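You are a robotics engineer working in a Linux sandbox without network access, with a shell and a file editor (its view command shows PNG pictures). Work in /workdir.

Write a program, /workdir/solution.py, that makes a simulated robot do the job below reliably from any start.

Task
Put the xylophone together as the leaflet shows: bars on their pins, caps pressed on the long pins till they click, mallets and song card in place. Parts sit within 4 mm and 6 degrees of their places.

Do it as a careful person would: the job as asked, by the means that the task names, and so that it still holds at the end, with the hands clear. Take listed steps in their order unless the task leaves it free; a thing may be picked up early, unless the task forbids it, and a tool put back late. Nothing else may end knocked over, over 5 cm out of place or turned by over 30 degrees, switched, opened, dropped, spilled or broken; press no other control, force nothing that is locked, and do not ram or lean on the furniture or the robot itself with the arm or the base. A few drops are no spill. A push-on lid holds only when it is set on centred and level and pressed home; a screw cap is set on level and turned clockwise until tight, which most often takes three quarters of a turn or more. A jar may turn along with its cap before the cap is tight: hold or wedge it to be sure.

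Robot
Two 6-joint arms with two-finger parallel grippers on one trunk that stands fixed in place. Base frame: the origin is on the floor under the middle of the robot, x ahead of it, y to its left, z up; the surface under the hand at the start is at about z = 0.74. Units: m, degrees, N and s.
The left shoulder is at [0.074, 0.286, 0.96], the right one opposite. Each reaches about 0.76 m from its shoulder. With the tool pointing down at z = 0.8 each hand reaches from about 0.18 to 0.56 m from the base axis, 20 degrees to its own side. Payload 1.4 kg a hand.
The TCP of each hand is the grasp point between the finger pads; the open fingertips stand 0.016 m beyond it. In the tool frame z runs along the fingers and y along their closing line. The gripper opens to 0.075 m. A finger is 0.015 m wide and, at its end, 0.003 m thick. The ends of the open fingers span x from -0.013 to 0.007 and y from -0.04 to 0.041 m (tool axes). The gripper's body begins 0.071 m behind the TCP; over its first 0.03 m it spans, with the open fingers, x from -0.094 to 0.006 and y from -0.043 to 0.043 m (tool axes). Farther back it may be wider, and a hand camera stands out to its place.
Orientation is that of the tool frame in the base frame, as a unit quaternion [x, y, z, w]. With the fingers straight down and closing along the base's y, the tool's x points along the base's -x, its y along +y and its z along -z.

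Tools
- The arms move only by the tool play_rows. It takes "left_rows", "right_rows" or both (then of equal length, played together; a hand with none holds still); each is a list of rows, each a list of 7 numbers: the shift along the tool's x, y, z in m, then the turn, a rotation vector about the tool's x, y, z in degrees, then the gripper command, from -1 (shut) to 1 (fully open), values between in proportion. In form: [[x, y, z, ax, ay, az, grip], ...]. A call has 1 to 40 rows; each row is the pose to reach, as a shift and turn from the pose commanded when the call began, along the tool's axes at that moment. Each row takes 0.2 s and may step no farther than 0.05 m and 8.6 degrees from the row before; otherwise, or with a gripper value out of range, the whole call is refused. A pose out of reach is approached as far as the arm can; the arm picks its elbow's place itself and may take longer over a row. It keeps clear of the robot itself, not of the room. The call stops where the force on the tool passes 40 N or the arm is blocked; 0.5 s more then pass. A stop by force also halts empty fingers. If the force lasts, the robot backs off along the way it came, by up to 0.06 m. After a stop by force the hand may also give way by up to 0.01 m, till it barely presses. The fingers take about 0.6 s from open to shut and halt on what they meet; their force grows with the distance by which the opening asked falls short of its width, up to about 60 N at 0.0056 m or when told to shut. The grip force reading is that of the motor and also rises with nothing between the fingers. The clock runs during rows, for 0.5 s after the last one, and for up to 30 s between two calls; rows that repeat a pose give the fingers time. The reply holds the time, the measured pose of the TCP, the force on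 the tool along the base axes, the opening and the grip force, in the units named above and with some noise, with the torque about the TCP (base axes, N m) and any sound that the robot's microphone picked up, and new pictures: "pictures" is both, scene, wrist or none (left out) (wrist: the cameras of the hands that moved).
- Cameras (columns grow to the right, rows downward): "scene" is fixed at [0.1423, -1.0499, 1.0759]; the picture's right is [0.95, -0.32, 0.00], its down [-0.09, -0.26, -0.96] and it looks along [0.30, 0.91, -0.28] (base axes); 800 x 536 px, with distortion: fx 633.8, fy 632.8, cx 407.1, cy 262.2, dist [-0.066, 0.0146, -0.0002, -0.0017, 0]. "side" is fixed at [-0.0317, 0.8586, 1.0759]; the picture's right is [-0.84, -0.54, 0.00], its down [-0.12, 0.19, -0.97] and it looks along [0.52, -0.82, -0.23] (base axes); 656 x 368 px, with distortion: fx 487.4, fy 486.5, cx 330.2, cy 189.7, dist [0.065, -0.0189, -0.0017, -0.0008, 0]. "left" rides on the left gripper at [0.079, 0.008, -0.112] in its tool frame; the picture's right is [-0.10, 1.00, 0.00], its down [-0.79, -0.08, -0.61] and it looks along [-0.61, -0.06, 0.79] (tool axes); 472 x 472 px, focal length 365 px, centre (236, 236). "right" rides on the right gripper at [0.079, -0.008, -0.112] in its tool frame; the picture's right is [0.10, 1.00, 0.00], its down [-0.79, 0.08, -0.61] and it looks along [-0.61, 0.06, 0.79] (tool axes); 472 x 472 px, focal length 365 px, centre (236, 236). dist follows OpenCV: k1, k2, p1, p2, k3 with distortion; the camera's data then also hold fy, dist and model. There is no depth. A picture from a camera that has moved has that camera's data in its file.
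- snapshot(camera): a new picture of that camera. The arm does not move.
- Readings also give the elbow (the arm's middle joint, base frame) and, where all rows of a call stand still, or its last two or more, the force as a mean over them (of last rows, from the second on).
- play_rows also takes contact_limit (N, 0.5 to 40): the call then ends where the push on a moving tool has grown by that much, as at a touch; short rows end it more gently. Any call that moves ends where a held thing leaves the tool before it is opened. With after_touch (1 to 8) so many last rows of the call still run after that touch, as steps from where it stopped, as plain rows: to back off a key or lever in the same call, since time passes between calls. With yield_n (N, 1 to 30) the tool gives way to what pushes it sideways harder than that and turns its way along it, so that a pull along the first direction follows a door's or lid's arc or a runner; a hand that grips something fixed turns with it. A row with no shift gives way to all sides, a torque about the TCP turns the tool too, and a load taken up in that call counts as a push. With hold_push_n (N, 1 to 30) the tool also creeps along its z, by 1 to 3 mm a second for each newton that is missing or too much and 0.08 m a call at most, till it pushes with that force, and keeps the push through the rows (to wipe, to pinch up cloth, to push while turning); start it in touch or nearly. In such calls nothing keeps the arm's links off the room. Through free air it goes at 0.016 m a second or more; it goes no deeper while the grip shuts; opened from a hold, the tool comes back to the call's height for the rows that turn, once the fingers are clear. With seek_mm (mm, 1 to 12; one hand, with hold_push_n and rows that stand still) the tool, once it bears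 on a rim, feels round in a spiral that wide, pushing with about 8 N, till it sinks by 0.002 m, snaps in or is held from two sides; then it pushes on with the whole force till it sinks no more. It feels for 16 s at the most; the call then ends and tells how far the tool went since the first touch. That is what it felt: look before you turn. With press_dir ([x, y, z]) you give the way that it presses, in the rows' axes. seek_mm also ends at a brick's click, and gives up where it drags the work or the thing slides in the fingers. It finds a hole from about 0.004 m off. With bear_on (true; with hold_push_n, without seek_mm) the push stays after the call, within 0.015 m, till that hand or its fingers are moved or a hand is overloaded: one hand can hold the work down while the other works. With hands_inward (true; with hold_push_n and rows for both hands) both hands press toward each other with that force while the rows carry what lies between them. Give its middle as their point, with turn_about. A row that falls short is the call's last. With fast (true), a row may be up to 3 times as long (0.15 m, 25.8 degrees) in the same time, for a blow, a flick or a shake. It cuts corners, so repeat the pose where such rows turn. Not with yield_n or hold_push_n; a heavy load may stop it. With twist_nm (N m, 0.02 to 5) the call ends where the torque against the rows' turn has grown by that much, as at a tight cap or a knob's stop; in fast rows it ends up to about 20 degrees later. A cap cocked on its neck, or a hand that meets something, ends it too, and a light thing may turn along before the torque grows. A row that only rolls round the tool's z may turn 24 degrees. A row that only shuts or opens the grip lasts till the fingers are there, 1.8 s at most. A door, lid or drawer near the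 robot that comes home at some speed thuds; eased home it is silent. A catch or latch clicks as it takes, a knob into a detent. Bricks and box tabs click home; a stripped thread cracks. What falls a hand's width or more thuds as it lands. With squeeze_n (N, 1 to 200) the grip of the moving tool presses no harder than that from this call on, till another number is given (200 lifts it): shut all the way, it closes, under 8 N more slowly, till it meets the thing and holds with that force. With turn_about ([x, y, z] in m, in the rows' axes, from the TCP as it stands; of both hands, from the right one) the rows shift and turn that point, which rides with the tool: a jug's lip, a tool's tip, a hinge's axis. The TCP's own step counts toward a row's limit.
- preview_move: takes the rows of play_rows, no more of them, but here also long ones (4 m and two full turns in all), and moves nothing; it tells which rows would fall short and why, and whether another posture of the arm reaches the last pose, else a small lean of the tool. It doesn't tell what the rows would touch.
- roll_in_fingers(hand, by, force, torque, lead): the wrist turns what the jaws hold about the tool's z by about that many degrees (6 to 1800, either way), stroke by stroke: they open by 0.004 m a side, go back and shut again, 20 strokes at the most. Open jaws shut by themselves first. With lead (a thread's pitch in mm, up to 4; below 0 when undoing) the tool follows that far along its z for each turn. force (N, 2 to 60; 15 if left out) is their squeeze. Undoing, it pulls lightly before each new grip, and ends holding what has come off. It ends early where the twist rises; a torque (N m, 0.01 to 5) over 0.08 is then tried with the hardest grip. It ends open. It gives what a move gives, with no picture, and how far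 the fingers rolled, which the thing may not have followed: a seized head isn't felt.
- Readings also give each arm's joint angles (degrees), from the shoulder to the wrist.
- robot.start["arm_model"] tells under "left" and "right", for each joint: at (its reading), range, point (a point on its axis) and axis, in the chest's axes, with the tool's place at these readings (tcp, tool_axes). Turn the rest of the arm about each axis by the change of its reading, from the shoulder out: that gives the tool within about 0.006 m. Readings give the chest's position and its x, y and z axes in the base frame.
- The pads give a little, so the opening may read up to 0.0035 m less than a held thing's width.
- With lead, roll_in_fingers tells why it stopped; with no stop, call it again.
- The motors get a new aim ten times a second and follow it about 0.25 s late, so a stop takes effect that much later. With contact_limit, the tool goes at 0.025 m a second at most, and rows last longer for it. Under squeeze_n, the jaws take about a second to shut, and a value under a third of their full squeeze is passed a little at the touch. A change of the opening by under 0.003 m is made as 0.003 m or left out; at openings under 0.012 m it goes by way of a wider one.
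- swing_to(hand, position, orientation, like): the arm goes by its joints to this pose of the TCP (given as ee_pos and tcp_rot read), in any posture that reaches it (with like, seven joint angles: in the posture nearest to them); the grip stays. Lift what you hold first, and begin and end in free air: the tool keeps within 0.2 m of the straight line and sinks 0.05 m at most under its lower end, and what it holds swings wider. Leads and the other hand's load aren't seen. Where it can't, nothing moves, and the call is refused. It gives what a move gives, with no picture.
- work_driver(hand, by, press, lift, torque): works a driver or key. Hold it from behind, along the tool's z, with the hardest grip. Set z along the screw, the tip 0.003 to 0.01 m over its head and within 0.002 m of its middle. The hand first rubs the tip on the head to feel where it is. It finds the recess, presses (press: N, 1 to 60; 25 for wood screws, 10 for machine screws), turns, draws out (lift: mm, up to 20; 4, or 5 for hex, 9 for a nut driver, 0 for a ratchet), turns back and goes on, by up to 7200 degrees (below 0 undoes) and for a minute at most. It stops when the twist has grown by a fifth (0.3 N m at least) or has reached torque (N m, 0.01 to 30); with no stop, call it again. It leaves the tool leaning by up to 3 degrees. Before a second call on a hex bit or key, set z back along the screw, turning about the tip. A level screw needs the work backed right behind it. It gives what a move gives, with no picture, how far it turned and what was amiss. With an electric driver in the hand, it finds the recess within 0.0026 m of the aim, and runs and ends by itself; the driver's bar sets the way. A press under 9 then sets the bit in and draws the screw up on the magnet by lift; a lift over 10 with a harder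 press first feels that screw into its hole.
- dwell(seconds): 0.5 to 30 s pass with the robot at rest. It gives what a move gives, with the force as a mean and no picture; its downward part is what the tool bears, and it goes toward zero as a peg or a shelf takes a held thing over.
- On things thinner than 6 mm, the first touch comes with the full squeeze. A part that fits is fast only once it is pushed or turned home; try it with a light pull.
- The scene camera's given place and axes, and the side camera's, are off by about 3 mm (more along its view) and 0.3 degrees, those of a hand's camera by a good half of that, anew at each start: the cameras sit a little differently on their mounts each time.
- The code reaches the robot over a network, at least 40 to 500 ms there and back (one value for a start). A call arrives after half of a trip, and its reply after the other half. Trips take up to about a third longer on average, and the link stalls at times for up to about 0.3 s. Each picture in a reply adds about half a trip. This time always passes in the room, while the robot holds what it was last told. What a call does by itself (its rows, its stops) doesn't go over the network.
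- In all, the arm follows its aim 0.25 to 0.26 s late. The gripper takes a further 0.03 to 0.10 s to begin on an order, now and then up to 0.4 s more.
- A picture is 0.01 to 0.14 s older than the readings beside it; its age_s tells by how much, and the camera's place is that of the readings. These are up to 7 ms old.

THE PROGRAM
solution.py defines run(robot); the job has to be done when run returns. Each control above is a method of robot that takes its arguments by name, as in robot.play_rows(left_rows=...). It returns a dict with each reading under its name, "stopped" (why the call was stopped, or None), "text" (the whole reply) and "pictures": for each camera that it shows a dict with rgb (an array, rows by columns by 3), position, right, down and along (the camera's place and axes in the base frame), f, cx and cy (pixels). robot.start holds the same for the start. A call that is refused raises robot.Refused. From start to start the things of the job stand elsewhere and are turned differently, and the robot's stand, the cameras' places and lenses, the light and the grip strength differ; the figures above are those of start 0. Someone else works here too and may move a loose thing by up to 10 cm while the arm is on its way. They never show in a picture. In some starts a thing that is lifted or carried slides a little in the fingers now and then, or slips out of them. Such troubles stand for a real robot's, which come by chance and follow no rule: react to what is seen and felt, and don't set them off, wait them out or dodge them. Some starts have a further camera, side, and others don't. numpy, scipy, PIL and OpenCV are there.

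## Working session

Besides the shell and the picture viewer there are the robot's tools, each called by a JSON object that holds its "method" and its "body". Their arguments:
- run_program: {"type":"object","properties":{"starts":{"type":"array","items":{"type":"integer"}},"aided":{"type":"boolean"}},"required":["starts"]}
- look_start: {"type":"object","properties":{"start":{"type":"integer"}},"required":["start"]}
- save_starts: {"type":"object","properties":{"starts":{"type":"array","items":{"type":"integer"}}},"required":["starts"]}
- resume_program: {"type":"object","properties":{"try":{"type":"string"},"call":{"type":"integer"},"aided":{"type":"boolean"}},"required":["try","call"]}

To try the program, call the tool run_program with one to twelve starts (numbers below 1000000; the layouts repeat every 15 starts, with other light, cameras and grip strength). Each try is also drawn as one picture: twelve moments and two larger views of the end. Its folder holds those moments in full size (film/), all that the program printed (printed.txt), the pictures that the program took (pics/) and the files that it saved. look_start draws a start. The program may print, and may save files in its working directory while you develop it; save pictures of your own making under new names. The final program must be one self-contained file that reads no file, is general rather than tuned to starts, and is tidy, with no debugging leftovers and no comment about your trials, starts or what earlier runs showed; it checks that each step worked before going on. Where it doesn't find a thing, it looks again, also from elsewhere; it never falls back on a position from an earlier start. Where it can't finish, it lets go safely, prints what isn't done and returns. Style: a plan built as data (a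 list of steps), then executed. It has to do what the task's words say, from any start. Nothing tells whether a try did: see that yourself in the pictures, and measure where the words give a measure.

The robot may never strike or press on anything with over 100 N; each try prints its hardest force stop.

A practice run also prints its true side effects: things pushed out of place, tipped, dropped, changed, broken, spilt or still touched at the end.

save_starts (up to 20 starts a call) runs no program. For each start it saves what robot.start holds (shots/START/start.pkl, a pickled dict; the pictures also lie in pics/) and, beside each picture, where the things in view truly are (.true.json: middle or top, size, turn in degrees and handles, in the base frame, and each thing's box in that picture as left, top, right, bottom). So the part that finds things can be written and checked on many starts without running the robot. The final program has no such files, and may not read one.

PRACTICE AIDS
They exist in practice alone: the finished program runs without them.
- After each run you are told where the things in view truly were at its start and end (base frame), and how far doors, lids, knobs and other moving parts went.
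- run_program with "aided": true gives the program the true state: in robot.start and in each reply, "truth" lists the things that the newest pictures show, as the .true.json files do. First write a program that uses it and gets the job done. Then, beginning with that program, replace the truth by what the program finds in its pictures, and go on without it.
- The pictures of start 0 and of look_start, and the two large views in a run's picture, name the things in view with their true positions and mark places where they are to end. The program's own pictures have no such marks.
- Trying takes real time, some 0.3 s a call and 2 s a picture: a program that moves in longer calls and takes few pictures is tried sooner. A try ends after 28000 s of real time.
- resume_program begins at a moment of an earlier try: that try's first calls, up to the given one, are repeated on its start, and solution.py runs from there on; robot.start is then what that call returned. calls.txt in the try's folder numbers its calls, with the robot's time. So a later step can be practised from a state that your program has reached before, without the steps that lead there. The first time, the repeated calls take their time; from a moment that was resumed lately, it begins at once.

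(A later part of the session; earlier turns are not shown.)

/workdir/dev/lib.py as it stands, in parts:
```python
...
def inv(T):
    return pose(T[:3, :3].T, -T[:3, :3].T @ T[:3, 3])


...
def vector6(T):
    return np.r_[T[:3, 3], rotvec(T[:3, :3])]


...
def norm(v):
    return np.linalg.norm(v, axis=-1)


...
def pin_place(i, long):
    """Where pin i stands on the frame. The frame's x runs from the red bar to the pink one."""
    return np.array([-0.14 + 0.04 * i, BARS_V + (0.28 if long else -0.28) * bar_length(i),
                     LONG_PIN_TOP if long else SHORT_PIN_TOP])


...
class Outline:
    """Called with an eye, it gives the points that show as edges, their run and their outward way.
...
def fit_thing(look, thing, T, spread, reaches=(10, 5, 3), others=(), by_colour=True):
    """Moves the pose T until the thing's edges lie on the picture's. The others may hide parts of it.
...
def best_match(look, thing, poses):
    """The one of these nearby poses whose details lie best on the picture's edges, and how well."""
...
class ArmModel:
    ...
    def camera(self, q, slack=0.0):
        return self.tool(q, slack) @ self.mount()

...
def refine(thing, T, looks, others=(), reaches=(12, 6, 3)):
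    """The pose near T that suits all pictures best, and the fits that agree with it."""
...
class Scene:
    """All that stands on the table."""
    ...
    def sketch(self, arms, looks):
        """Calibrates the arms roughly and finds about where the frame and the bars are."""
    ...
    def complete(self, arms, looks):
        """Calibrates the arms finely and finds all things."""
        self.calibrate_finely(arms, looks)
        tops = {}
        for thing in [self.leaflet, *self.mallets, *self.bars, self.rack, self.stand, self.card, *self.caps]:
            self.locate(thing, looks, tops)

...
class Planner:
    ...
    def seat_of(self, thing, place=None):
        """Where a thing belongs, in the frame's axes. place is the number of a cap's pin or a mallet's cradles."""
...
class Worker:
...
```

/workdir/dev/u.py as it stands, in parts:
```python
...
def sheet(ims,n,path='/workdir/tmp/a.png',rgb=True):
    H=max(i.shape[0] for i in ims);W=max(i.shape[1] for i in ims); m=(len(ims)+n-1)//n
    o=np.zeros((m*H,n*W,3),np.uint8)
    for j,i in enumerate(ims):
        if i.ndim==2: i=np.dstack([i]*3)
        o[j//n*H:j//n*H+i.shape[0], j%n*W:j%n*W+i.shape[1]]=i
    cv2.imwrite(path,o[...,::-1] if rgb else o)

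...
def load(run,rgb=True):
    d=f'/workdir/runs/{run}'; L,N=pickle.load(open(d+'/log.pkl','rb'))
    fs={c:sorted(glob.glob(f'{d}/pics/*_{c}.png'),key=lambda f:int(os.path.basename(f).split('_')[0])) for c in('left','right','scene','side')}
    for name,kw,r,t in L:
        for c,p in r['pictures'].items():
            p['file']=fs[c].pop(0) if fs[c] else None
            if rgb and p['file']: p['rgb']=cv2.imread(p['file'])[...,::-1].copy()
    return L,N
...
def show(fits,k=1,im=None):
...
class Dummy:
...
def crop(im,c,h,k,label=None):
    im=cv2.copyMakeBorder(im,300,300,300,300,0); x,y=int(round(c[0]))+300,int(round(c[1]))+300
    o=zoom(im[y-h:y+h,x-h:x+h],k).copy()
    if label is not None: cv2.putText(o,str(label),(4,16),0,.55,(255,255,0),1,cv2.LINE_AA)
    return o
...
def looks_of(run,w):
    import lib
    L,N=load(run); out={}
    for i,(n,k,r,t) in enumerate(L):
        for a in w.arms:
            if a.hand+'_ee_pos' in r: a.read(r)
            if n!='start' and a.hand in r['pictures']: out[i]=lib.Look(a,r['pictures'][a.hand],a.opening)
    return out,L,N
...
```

```bash
cd /workdir
cat > tmp/t8.py <<'EOF'
import sys,time; sys.path.insert(0,'/workdir/dev')
from u import *; from lib import *
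import lib
run=sys.argv[1]; w=Worker(Dummy(0)); K,L,N=looks_of(run,w); sc=w.scene
sv=[n[0] for n in N if n[1]=='saved'][0]; looks=[v for i,v in K.items() if i<=sv]
sc.sketch(w.arms,looks[:26]); sc.complete(w.arms,looks)
for v in K.values(): v.camera=v.arm.camera(v.q,v.slack)
pickle.dump(({a.hand:(a.errors,a.balance) for a in w.arms},{t.name:t.T for t in sc.things}),open(f'/workdir/tmp/re_{run}.pkl','wb'))
for a in w.arms: print(a.hand,'mount',a.errors[12:18],'foot',a.errors[6:12])
EOF
(python3 tmp/t8.py 008_start26 > tmp/o1.txt &); python3 tmp/t8.py 008_start11; sleep 2; cat tmp/o1.txt
cat > tmp/t9.py <<'EOF'
import sys,time; sys.path.insert(0,'/workdir/dev')
from u import *; from lib import *
import lib
ims=[]
for run in ('008_start11','008_start26'):
    w=Worker(Dummy(0)); E,P=pickle.load(open(f'/workdir/tmp/re_{run}.pkl','rb')); sc=w.scene
    for a in w.arms: a.errors,a.balance=E[a.hand]
    for t in sc.things: t.T=P[t.name]
    K,L,N=looks_of(run,w); fr=sc.frame; F=fr.T
    starts=[n for n in N if n[1]=='pre']
    for n,end in zip(starts,[m[0] for m in starts[1:]]+[9999]):
        ids=[i for i in K if n[0]<=i<end]; th=[t for t in sc.things if t.name==n[2]][0]; a=K[ids[0]].arm
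        if th.kind=='cap':
            S=[m for m in N if m[1]=='state' and m[0]>=n[0]][0]; th=min(sc.caps,key=lambda c:norm(c.T[:2,3]-S[3][:2,3]))
        print(run,th.name)
        T,fits=refine(th,th.T,[K[ids[0]]]); print('  pre',vector6(inv(th.T)@T)*1e3)
        for i in ids[1:3]:
            f=fit_thing(K[i],th,T,[.0015,.0015,.0004,.003,.003,.02],(4,3) if th.kind=='cap' else (8,4,3),by_colour=th.kind!='cap')
            if f: print('  ',i,(vector6(inv(T)@f.T)*1e3).round(1),f.seen,round(f.share,2)); T=f.T
            if f and th.kind=='cap': ims.append(crop(show([f],4),(236*4,190*4),160,1,i))
        Z=inv(K[ids[2]].camera)@T
        for i in ids[3:8]:
            v=K[i]; th.T=v.camera@Z; t0=time.time()
            f=fit_thing(v,th,th.T,[.0015,.0015,.0005,.01,.01,.001] if th.kind=='cap' else [.003]*3+[.03]*3,(4,3) if th.kind=='cap' else (8,4,3),by_colour=th.kind!='cap')
            g=fit_thing(v,fr,F,[.002,.002,.001,.003,.003,.008],(10,5,3,2),[t for t in sc.things if t.seat is not None]+[th])
            if f and th.kind=='cap' and i in(ids[3],ids[6]): ims.append(crop(show([f],4),(236*4,190*4),160,1,i))
            rel=inv(g.T)@(f.T if f else th.T); place=int(np.argmin([abs(rel[0,3]-pin_place(k,1)[0]) for k in range(8)])); seat=w.planner.seat_of(th,place)
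            print('  ',i,'frame',(vector6(inv(F)@g.T)*1e3).round(1),g.seen,int((g.debug[3]==0).sum()),'held',f and (vector6(inv(th.T)@f.T)*1e3).round(1),f and round(f.share,2),'rel',((rel-seat)[:3,3]*1e3).round(1))
        th.seat=seat; th.T=F@seat
sheet(ims,4)
EOF
python3 tmp/t9.py
```

```text
left mount [ 0.0011 -0.0008 -0.0017 -0.002   0.0009  0.0001] foot [-0.0114  0.0015  0.0012  0.0017 -0.0194 -0.0003]
right mount [-0.0004  0.0033 -0.0008 -0.001   0.0023  0.0022] foot [ 0.0114 -0.0015 -0.0013 -0.0015 -0.0097  0.0001]
left mount [ 0.0007 -0.002  -0.0017 -0.001   0.0009  0.0003] foot [-0.0118  0.0014  0.0001  0.0013 -0.0165 -0.0003]
right mount [ 0.0006  0.0005 -0.0006 -0.002  -0.0007 -0.0006] foot [ 0.0118 -0.0014 -0.0018 -0.0024 -0.0066  0.0002]
008_start11 teal bar
  pre [-0.4211 -0.2886  0.0669  0.0025  0.2831  2.6249]
   94 [ 0.4 -0.5  0.2  0.1  0.8  5.6] 86 0.81
   96 [-0.1 -0.5  0.1  0.   0.6 -2.3] 55 1.0
   99 frame [ 0.2  0.1 -0.   1.   0.2 -1.2] 211 110 held [-0.5 -0.  -0.5 -4.2  5.9  0.1] 0.75 rel [-0.1  1.4 44.1]
   101 frame [ 0.3  0.5 -0.   1.4 -0.4  0.6] 186 120 held [-0.3 -0.1 -0.3 -5.   3.6  0.2] 0.76 rel [-0.2  0.2 27.1]
   104 frame [ 0.8  0.7 -0.   0.4 -0.9  1.9] 185 118 held [-0.3 -0.  -0.3 -4.2  4.6 -0.1] 0.76 rel [ 2.8 -2.5 27.3]
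   106 frame [ 0.8  1.1  0.2  0.8 -1.2  3.7] 167 138 held [ -0.2  -0.2  -0.3 -10.2   5.   -0.5] 0.89 rel [ 0.1  0.3 16.5]
   110 frame [ 0.9  0.6  0.1 -0.7 -0.2  2. ] 147 127 held [ -0.3  -0.3  -0.1 -10.4  -5.6   2.1] 0.78 rel [-1.2  1.2  0.5]
008_start11 blue bar
  pre [-0.8782  0.0113  0.0136  0.0027 -0.0253 -1.2588]
   122 [-0.8 -0.2 -0.4  0.1  1.3 -3.2] 99 0.99
   124 [ 0.7 -0.5 -0.   0.1  0.1  1.2] 53 1.0
   127 frame [ 0.6  0.4 -0.  -0.8  0.3  0.5] 185 124 held [ 0.5  0.1 -0.5 -0.4 -4.4 -0.3] 1.0 rel [ 0.2 -0.2 42.1]
   129 frame [ 0.  -0.2 -0.7 -1.7  2.3  0.2] 163 110 held [ 0.7  0.1 -0.6  1.  -5.8  0.6] 1.0 rel [ 1.8  1.4 26.9]
   131 frame [ 0.  -0.3  0.  -1.1  1.2 -1. ] 165 131 held [ 0.7  0.1 -0.7  0.9 -6.  -0.1] 1.0 rel [ 2.6  3.6 27.2]
   133 frame [ 0.1 -0.8 -0.7 -2.3  1.5 -3. ] 147 106 held [ 0.4  0.2 -0.5  5.3 -3.8  2. ] 1.0 rel [-1.2 -0.2 11.6]
   137 frame [ 0.8 -1.2 -0.8 -1.4  1.6 -4.1] 136 79 held [-0.2 -0.2  0.5  2.1 -7.1 -3. ] 0.96 rel [-0.8 -1.2  0.5]
008_start11 purple bar
  pre [-0.7146  0.8627  0.073   0.0018 -0.5149  0.9381]
   149 [ 0.4  0.8 -0.1  0.  -0.3 -0.6] 94 0.98
   151 [ 0.7 -2.   0.1 -0.  -1.1  1.3] 42 1.0
   155 frame [ 0.5  2.  -0.3  1.2  2.7  4.7] 136 69 held [ 0.2 -0.1 -0.1 -2.6 -4.6 -0.8] 0.88 rel [-0.3  1.  42.8]
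   157 frame [ 0.5  1.4 -0.2  0.2  1.   6.3] 106 57 held [-0.6  0.   0.4 -4.2  0.9  2.3] 1.0 rel [ 1.7 -0.  27.5]
   160 frame [0.4 1.1 0.1 0.3 0.5 5.4] 107 59 held [-0.4  0.1  0.3 -9.8 -1.1  4.8] 1.0 rel [ 4.7 -1.8 28. ]
   162 frame [ 0.6  1.  -0.4  0.5  0.4  5.7] 92 63 held [ -0.6  -0.2   0.3 -10.9   2.9  -1.8] 1.0 rel [-0.7  0.8 11.8]
   166 frame [-0.2  0.5 -0.2  0.5 -0.4  1.3] 79 68 held [-0.9  0.1  0.7 -5.5  5.6  3.2] 1.0 rel [-0.2  1.4  1.1]
008_start11 cap 8
  pre [-0.1418 -0.3907  0.051   0.0014  0.0137 -0.    ]
   176 [-0.1 -0.6  0.1  0.   0.1 -0. ] 40 0.91
   178 [ 0.4 -0.8  0.   0.  -0.   0. ] 10 0.71
   181 frame [-0.4  0.4 -0.1  2.9  0.4 -1.2] 193 125 held [-0.1 -0.1 -0.   0.  -0.   0. ] 0.87 rel [ 0.5 -2.9 37.5]
   183 frame [ 0.2  0.8  0.3  2.6 -0.6  1.1] 158 136 held [-0.3 -0.3 -0.   0.2 -0.2  0. ] 1.0 rel [-0.2 -2.5 14.8]
   185 frame [ 0.7  1.2  0.9  2.6 -1.4  3.6] 158 124 held [-0.3 -0.3 -0.   0.1 -0.1 -0. ] 1.0 rel [ 2.  -4.1 14. ]
   187 frame [-0.3  0.5  0.5  0.6  1.1  3. ] 140 137 held [-0.5 -0.3  0.   0.   0.3 -0. ] 0.94 rel [-0.5 -0.4  4.6]
   194 frame [-0.6  0.4  0.5 -0.8  1.5  2.2] 126 147 held [ 0.9 -0.1  0.2 -0.   0.8  0. ] 1.0 rel [ 0.4 -1.1 -1.9]
008_start11 cap 4
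  pre [-0.4273 -0.722   0.0961 -0.0054  0.0251  0.0003]
   207 [-1.1 -0.8 -0.   0.1 -0.   0.5] 43 0.98
   209 [ 0.8  0.4  0.1 -0.   0.   0. ] 19 0.76
   212 frame [ 1.2  0.6 -0.1 -0.7 -1.   0.5] 95 125 held [ 0.  -0.1 -0.  -0.5 -0.1  0. ] 0.88 rel [ 1.4  3.8 32.6]
   214 frame [ 1.4 -1.5 -0.7 -1.8  0.7 -4. ] 89 89 held [-0.2 -0.1  0.1  0.1  0.2  0. ] 1.0 rel [ 1.7  4.2 16.5]
   217 frame [ 0.4  0.4  0.4 -1.2 -0.9  1.6] 85 100 held [-0.2 -0.1  0.   0.1  0.1  0. ] 0.96 rel [ 4.4  2.5 15.9]
   219 frame [-0.5 -0.4 -1.7 -2.3  0.3 -2.6] 85 52 held [-0.1 -0.  -0.   0.3  0.2 -0. ] 0.96 rel [3.1 0.9 9. ]
   226 frame [ 0.8 -1.6 -1.1 -3.3  2.6 -1.6] 58 59 held [ 0.5  0.3  0.1 -0.   0.2  0. ] 0.29 rel [ 6.5 16.6 -4.5]
008_start11 song card
  pre [-0.0517 -0.182   0.0018 -5.1597 -0.0053 -0.2286]
   238 [-0.7  0.  -0.1 -2.1 -0.8  1.4] 57 0.52
   240 [-0.4 -0.3 -0.   1.  -0.2 -4.7] 21 0.36
   243 frame [-1.3  0.4  0.4  1.1  1.4  1.3] 74 70 held [ 0.2  0.7  0.3  3.3 -0.3  8.5] 0.64 rel [ 0.   0.1 34.6]
   245 frame [-2.3  0.4  0.5  2.1  1.6 -0.2] 71 66 held [ 0.1  0.6  0.2  2.1 -0.3  9.2] 0.64 rel [ 1.5 -0.2 19.4]
   247 frame [-2.2  1.   0.4  1.7  1.1 -2.2] 70 60 held [0.1 0.7 0.2 3.1 0.  9.1] 0.64 rel [ 3.1 -1.9 17. ]
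   249 frame [-1.8  1.   0.6  1.6  0.7  0.1] 60 59 held [ 0.5  0.6  0.9  0.7 -2.5  8.5] 0.63 rel [-0.9  0.   7.6]
   253 frame [-1.   1.2  0.1  0.7  0.8  0.7] 49 67 held [ 0.3  0.5  0.6  3.1 -1.2  4.4] 0.62 rel [-1.  -0.2 -0. ]
008_start26 teal bar
  pre [-0.0729 -0.1421  0.0409  0.0015  0.1644  2.416 ]
   94 [-0.3 -0.1  0.   0.   0.3  1.7] 94 0.89
   96 [-0.2 -0.8  0.1  0.1  0.3 -1.2] 51 1.0
   99 frame [-0.1 -0.   0.3  2.7 -0.5 -1.8] 204 127 held [-0.4 -0.  -0.3 -0.4  2.4  0.5] 0.73 rel [-0.8  2.  42.5]
   101 frame [ 0.   0.3 -0.1  2.7 -0.5 -1.2] 180 149 held [-0.2 -0.  -0.1  2.3  1.2  1.2] 0.73 rel [ 0.9  1.  26.8]
   104 frame [-0.3  0.5  0.2  3.   0.5 -1.5] 180 137 held [-0.4  0.  -0.4  0.3  3.   0.3] 0.73 rel [ 2.3 -1.  26.6]
   106 frame [-0.1  1.  -0.1  3.1 -1.   1.1] 164 139 held [ 0.1 -0.1  0.1 -6.5 -3.2  0.3] 0.76 rel [-0.5  1.3 15.9]
   110 frame [ 0.1  0.4  0.   2.1 -1.   0.1] 148 160 held [ -3.4  -0.1  -1.3  -5.6 -18.7   0.7] 0.94 rel [-1.1 -2.2 -1.5]
008_start26 blue bar
  pre [-1.2426  0.2403 -0.0288  0.0001  0.2258 -0.5155]
   123 [ 0.3  0.4 -0.1  0.1  0.8  2.9] 100 1.0
   125 [ 0.5 -1.   0.2  0.2 -0.4 -7.1] 49 1.0
   128 frame [ 0.3  0.2 -0.3 -0.3  0.1  0.5] 185 118 held [ 0.2  0.1 -0.3  3.6 -3.3 -2.9] 1.0 rel [-0.8 -0.1 41. ]
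   130 frame [ 0.1 -0.6 -0.8 -0.6  1.3 -1.5] 160 111 held [ 0.5  0.1 -0.4 -4.5 -6.8  0.9] 1.0 rel [ 1.7  2.3 25.5]
   132 frame [ 0.5 -0.9  0.2 -0.3  1.5 -2.9] 161 117 held [ 0.5  0.1 -0.4  3.  -7.8 -0.3] 1.0 rel [ 2.7  3.2 25.6]
   134 frame [ 0.7 -1.6 -0.7 -1.8  1.6 -3.5] 149 93 held [ 0.  -0.1  0.  -0.9 -6.1 -3.7] 1.0 rel [-1.  -0.5 10.8]
   138 frame [ 0.4 -1.2 -0.6 -1.8  0.9 -1.9] 137 70 held [ -0.   -0.1   0.2  -0.6 -15.4  -5.9] 1.0 rel [0.3 0.6 1.6]
008_start26 purple bar
  pre [-2.3211  0.5442  0.0783  0.0027 -0.5333 -1.1195]
   150 [ 0.7  2.  -0.1 -0.  -1.4  1.8] 96 1.0
   152 [ 0.5 -1.4  0.2 -0.2 -2.3  0.3] 45 1.0
   156 frame [ 0.1  1.5 -0.8  0.6  1.9  2.4] 136 65 held [-0.1 -0.1  0.2 -2.2 -3.7 -0.1] 1.0 rel [ 2.1  2.6 44.4]
   158 frame [-0.3  0.7 -0.3 -0.   1.1  1.8] 111 66 held [-0.2 -0.1  0.2 -4.7 -2.6 -0.4] 1.0 rel [ 3.2  1.2 26.5]
   166 frame [-0.6 -0.3 -0.2  0.2 -0.3 -2.5] 106 74 held [-0.3 -0.1  0.2 -3.1 -2.1 -0. ] 1.0 rel [ 3.9  0.6 26.6]
   168 frame [-0.6  0.1 -0.7  0.3  0.1  0.1] 100 75 held [-0.3 -0.1  0.2 -9.7  0.2 -0.9] 1.0 rel [-0.1  1.4 14.7]
   172 frame [-0.6  0.2 -0.7  0.1 -0.1  0.2] 88 71 held [-0.5  0.1  0.5 -4.  -1.   3.7] 1.0 rel [-0.2  1.8  0.8]
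008_start26 cap 4
  pre [-0.3234 -0.5929  0.0527  0.0032  0.0092  0.0001]
   183 [ 0.2 -1.8  0.1  0.  -0.  -0.1] 40 0.91
   185 [ 0.1  0.6  0.  -0.   0.   0. ] 7 0.5
   188 frame [-0.1  0.3 -0.2  2.9 -1.  -0.3] 195 146 held [ 0.1  0.9  0.  -0.2  0.1  0. ] 0.93 rel [ 0.7 -0.9 37.7]
   190 frame [ 0.2  0.7  0.   2.6 -0.6  0.9] 160 152 held [ 0.   0.9 -0.  -0.3 -0.1  0. ] 1.0 rel [ 0.6 -0.6 16. ]
   194 frame [-0.4  0.   0.3  2.4 -1.   0.8] 155 145 held [ 0.   0.9 -0.  -0.3 -0.1  0. ] 1.0 rel [ 2.3 -2.2 13.2]
   196 frame [-0.   0.4  0.1  3.1 -0.3  1.2] 135 161 held [-0.1  0.9  0.  -0.3  0.2  0. ] 1.0 rel [-0.6  0.4  2.8]
   203 frame [-0.2  0.4  0.3  2.  -0.2  1.3] 124 155 held None None rel [-0.9  0.2 -3.8]
008_start26 cap 8
  pre [-0.92   -1.1435  0.0918 -0.0154  0.0245  0.0001]
   215 [-1.5 -1.7 -0.1  0.1 -0.   0.5] 42 0.95
   220 frame [ 0.5  0.1 -0.4 -0.1 -0.4  0.7] 101 105 held [ 0.4  1.3  0.1 -0.6  0.3  0. ] 0.62 rel [-0.1  0.3 31.9]
   222 frame [ 0.3 -0.5 -0.8 -1.   0.8 -1.4] 85 73 held [ 0.6  1.5  0.1 -0.3  0.4  0. ] 0.5 rel [ 0.9  1.4 14.7]
   224 frame [ 0.4 -0.8 -0.1 -0.8  0.5 -1.1] 87 86 held [ 0.7  2.2  0.1 -0.5  0.3 -0. ] 0.65 rel [ 2.7  4.3 15.1]
   226 frame [ 0.1 -0.8 -1.5 -1.4  1.  -2.3] 86 55 held [ 0.7  1.2  0.1 -0.3  0.3  0. ] 0.36 rel [2.3 2.5 9.1]
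   233 frame [ 0.2 -1.4 -1.  -2.6  2.2 -3.5] 66 66 held [ 0.6  0.6  0.1 -0.1  0.3  0. ] 0.4 rel [ 4.8 10.2 -5.3]
008_start26 song card
  pre [-0.5419 -0.2974 -0.0378 -4.9051 -0.0232 -1.5071]
   244 [-0.9  0.9 -0.1 -2.4 -0.8  0.9] 61 0.56
   246 [-0.2 -0.2 -0.   1.5 -0.3 -0.5] 41 0.71
   249 frame [-0.6 -0.   0.5  1.1  1.7  1.7] 73 82 held [-0.1  0.1 -0.1  2.9 -3.1 -3.7] 0.66 rel [-1.3 -0.5 35.5]
   251 frame [-1.7  0.5  0.6  2.4  1.6 -0.3] 75 66 held [-0.3  0.1 -0.4  2.7 -7.5 -2.8] 0.71 rel [ 0.8 -0.7 19.8]
   256 frame [-0.9  0.2  0.5  1.   1.2  0.4] 67 89 held [-0.5  0.  -0.5  1.6 -5.9 -2.4] 0.71 rel [ 1.8 -0.9 15.9]
   258 frame [-0.9  0.8  0.1  0.7  1.  -0.1] 64 69 held [-0.4 -0.3 -0.6 -1.5 -5.2 -5. ] 0.66 rel [-2.2  0.1  7. ]
   262 frame [-1.8  1.   0.3  0.9 -0.1 -0.1] 53 56 held [-0.4 -0.3 -0.3  2.2 -7.5 -7.1] 0.66 rel [-0.7 -0.2 -1. ]
```

View /workdir/tmp/a.png

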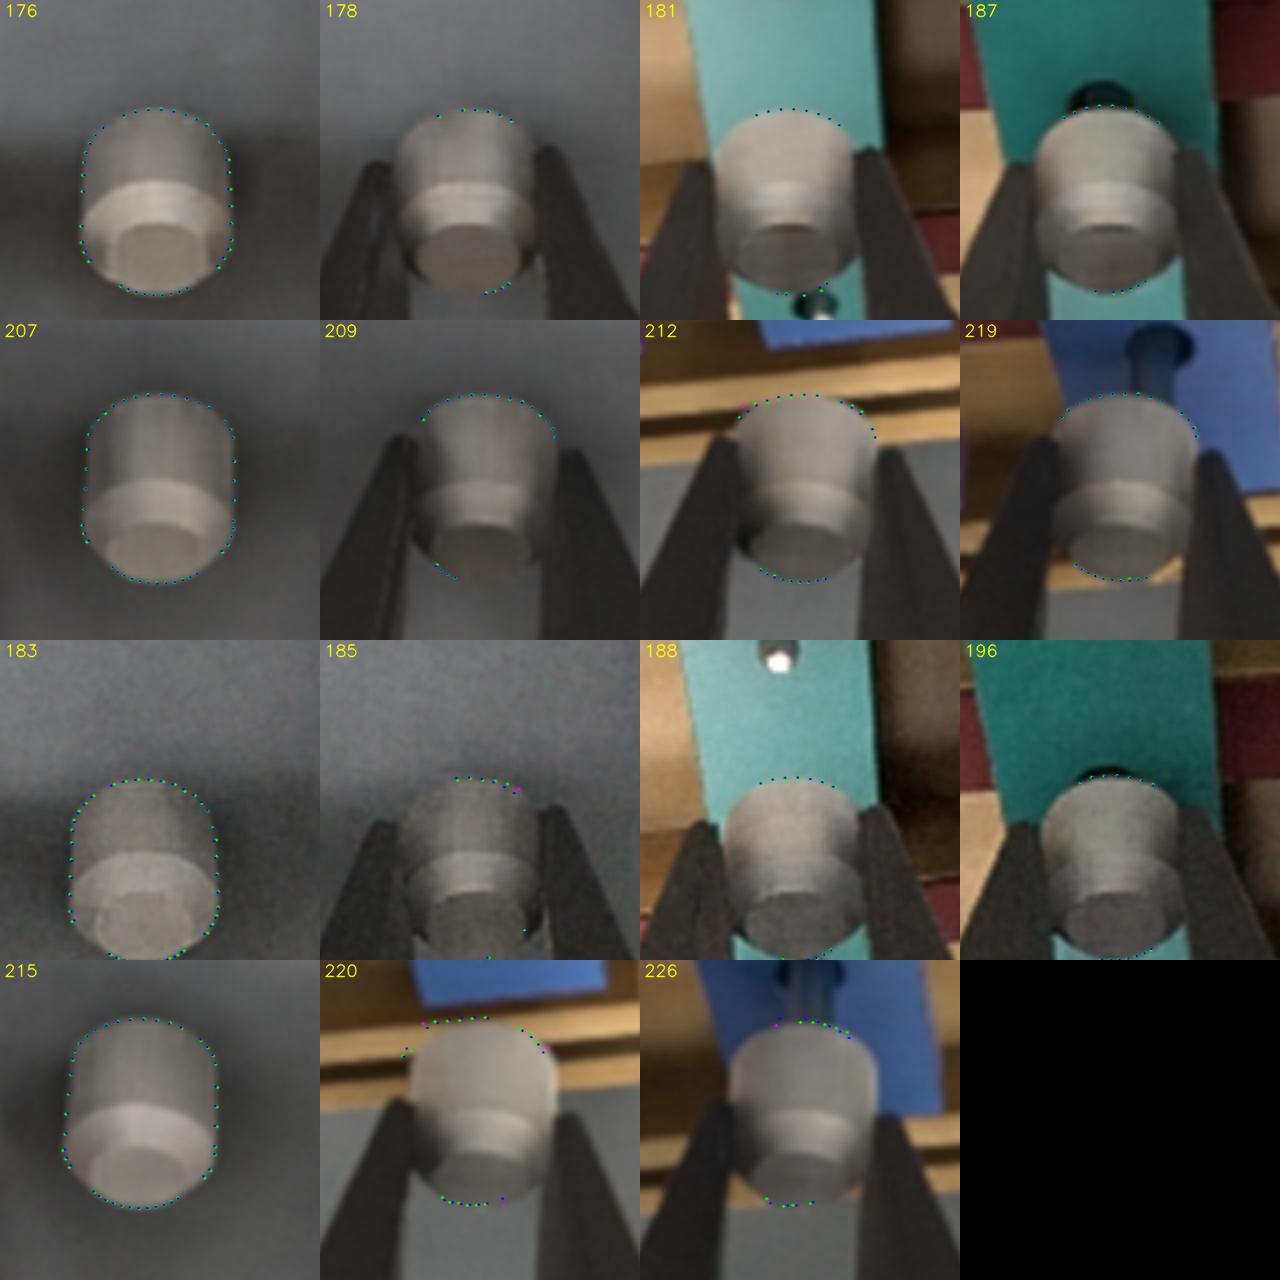

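```bash
cd /workdir; ls; ls dev tmp runs | head -120; wc -l dev/*.py; cat dev/build.sh
```

```text
dev
pics
runs
shots
solution.py
start0
tmp
dev:
a_base.py
b_things.py
build.sh
c_vision.py
d_scene.py
e_arm.py
exp1.py
exp2.py
exp3.py
exp4.py
exp5.py
exp6.py
exp7.py
expc.py
f_plan.py
fit0.py
g_skills.py
kin.py
lib.py
u.py
y_note.py
z_log.py

runs:
002_start14
003_start14
003_start9
004_start14
004_start5
004_start7
005_start0
005_start1
005_start10
005_start11
005_start2
005_start3
005_start4
005_start5
005_start6
005_start7
005_start8
005_start9
006_start12
006_start13
006_start14
007_start11
007_start26
008_start11
008_start26
009_start11

tmp:
M_left.npy
M_right.npy
a.png
b.png
ba.py
ba2.py
ba3.py
c0.pkl
c1.pkl
c10.pkl
c11.pkl
c12.pkl
c13.pkl
c14.pkl
c2.pkl
c3.pkl
c4.pkl
c5.pkl
c6.pkl
c7.pkl
c8.pkl
c9.pkl
cal1.pkl
cal2.pkl
cal3.pkl
cov.py
em.py
geo.pkl
geo.py
kin0.py
m0.png
m1.png
m2.png
m3.png
o1.txt
o2.txt
re_008_start11.pkl
re_008_start26.pkl
sc0.pkl
sc1.pkl
sc10.pkl
sc11.pkl
sc12.pkl
sc13.pkl
sc14.pkl
sc2.pkl
sc3.pkl
sc4.pkl
sc5.pkl
sc6.pkl
sc7.pkl
sc8.pkl
sc9.pkl
t.py
t1.py
t2.py
t3.py
t4.py
t5.py
t6.py
t7.py
t8.py
t9.py
top0.png
top1.png
top10.png
top11.png
   167 dev/a_base.py
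   182 dev/b_things.py
   435 dev/c_vision.py
   158 dev/d_scene.py
   150 dev/e_arm.py
    41 dev/exp1.py
    46 dev/exp2.py
    39 dev/exp3.py
    42 dev/exp4.py
    29 dev/exp5.py
    15 dev/exp6.py
    22 dev/exp7.py
    27 dev/expc.py
   199 dev/f_plan.py
   103 dev/fit0.py
   127 dev/g_skills.py
    53 dev/kin.py
  1441 dev/lib.py
    99 dev/u.py
    23 dev/y_note.py
    22 dev/z_log.py
  3420 total
#!/bin/sh
# usage: build.sh [extra files] ; lib.py = library + note()
cd /workdir/dev; cat $(ls [a-h]_*.py) y_note.py > lib.py; cat lib.py "$@" > ../solution.py
```

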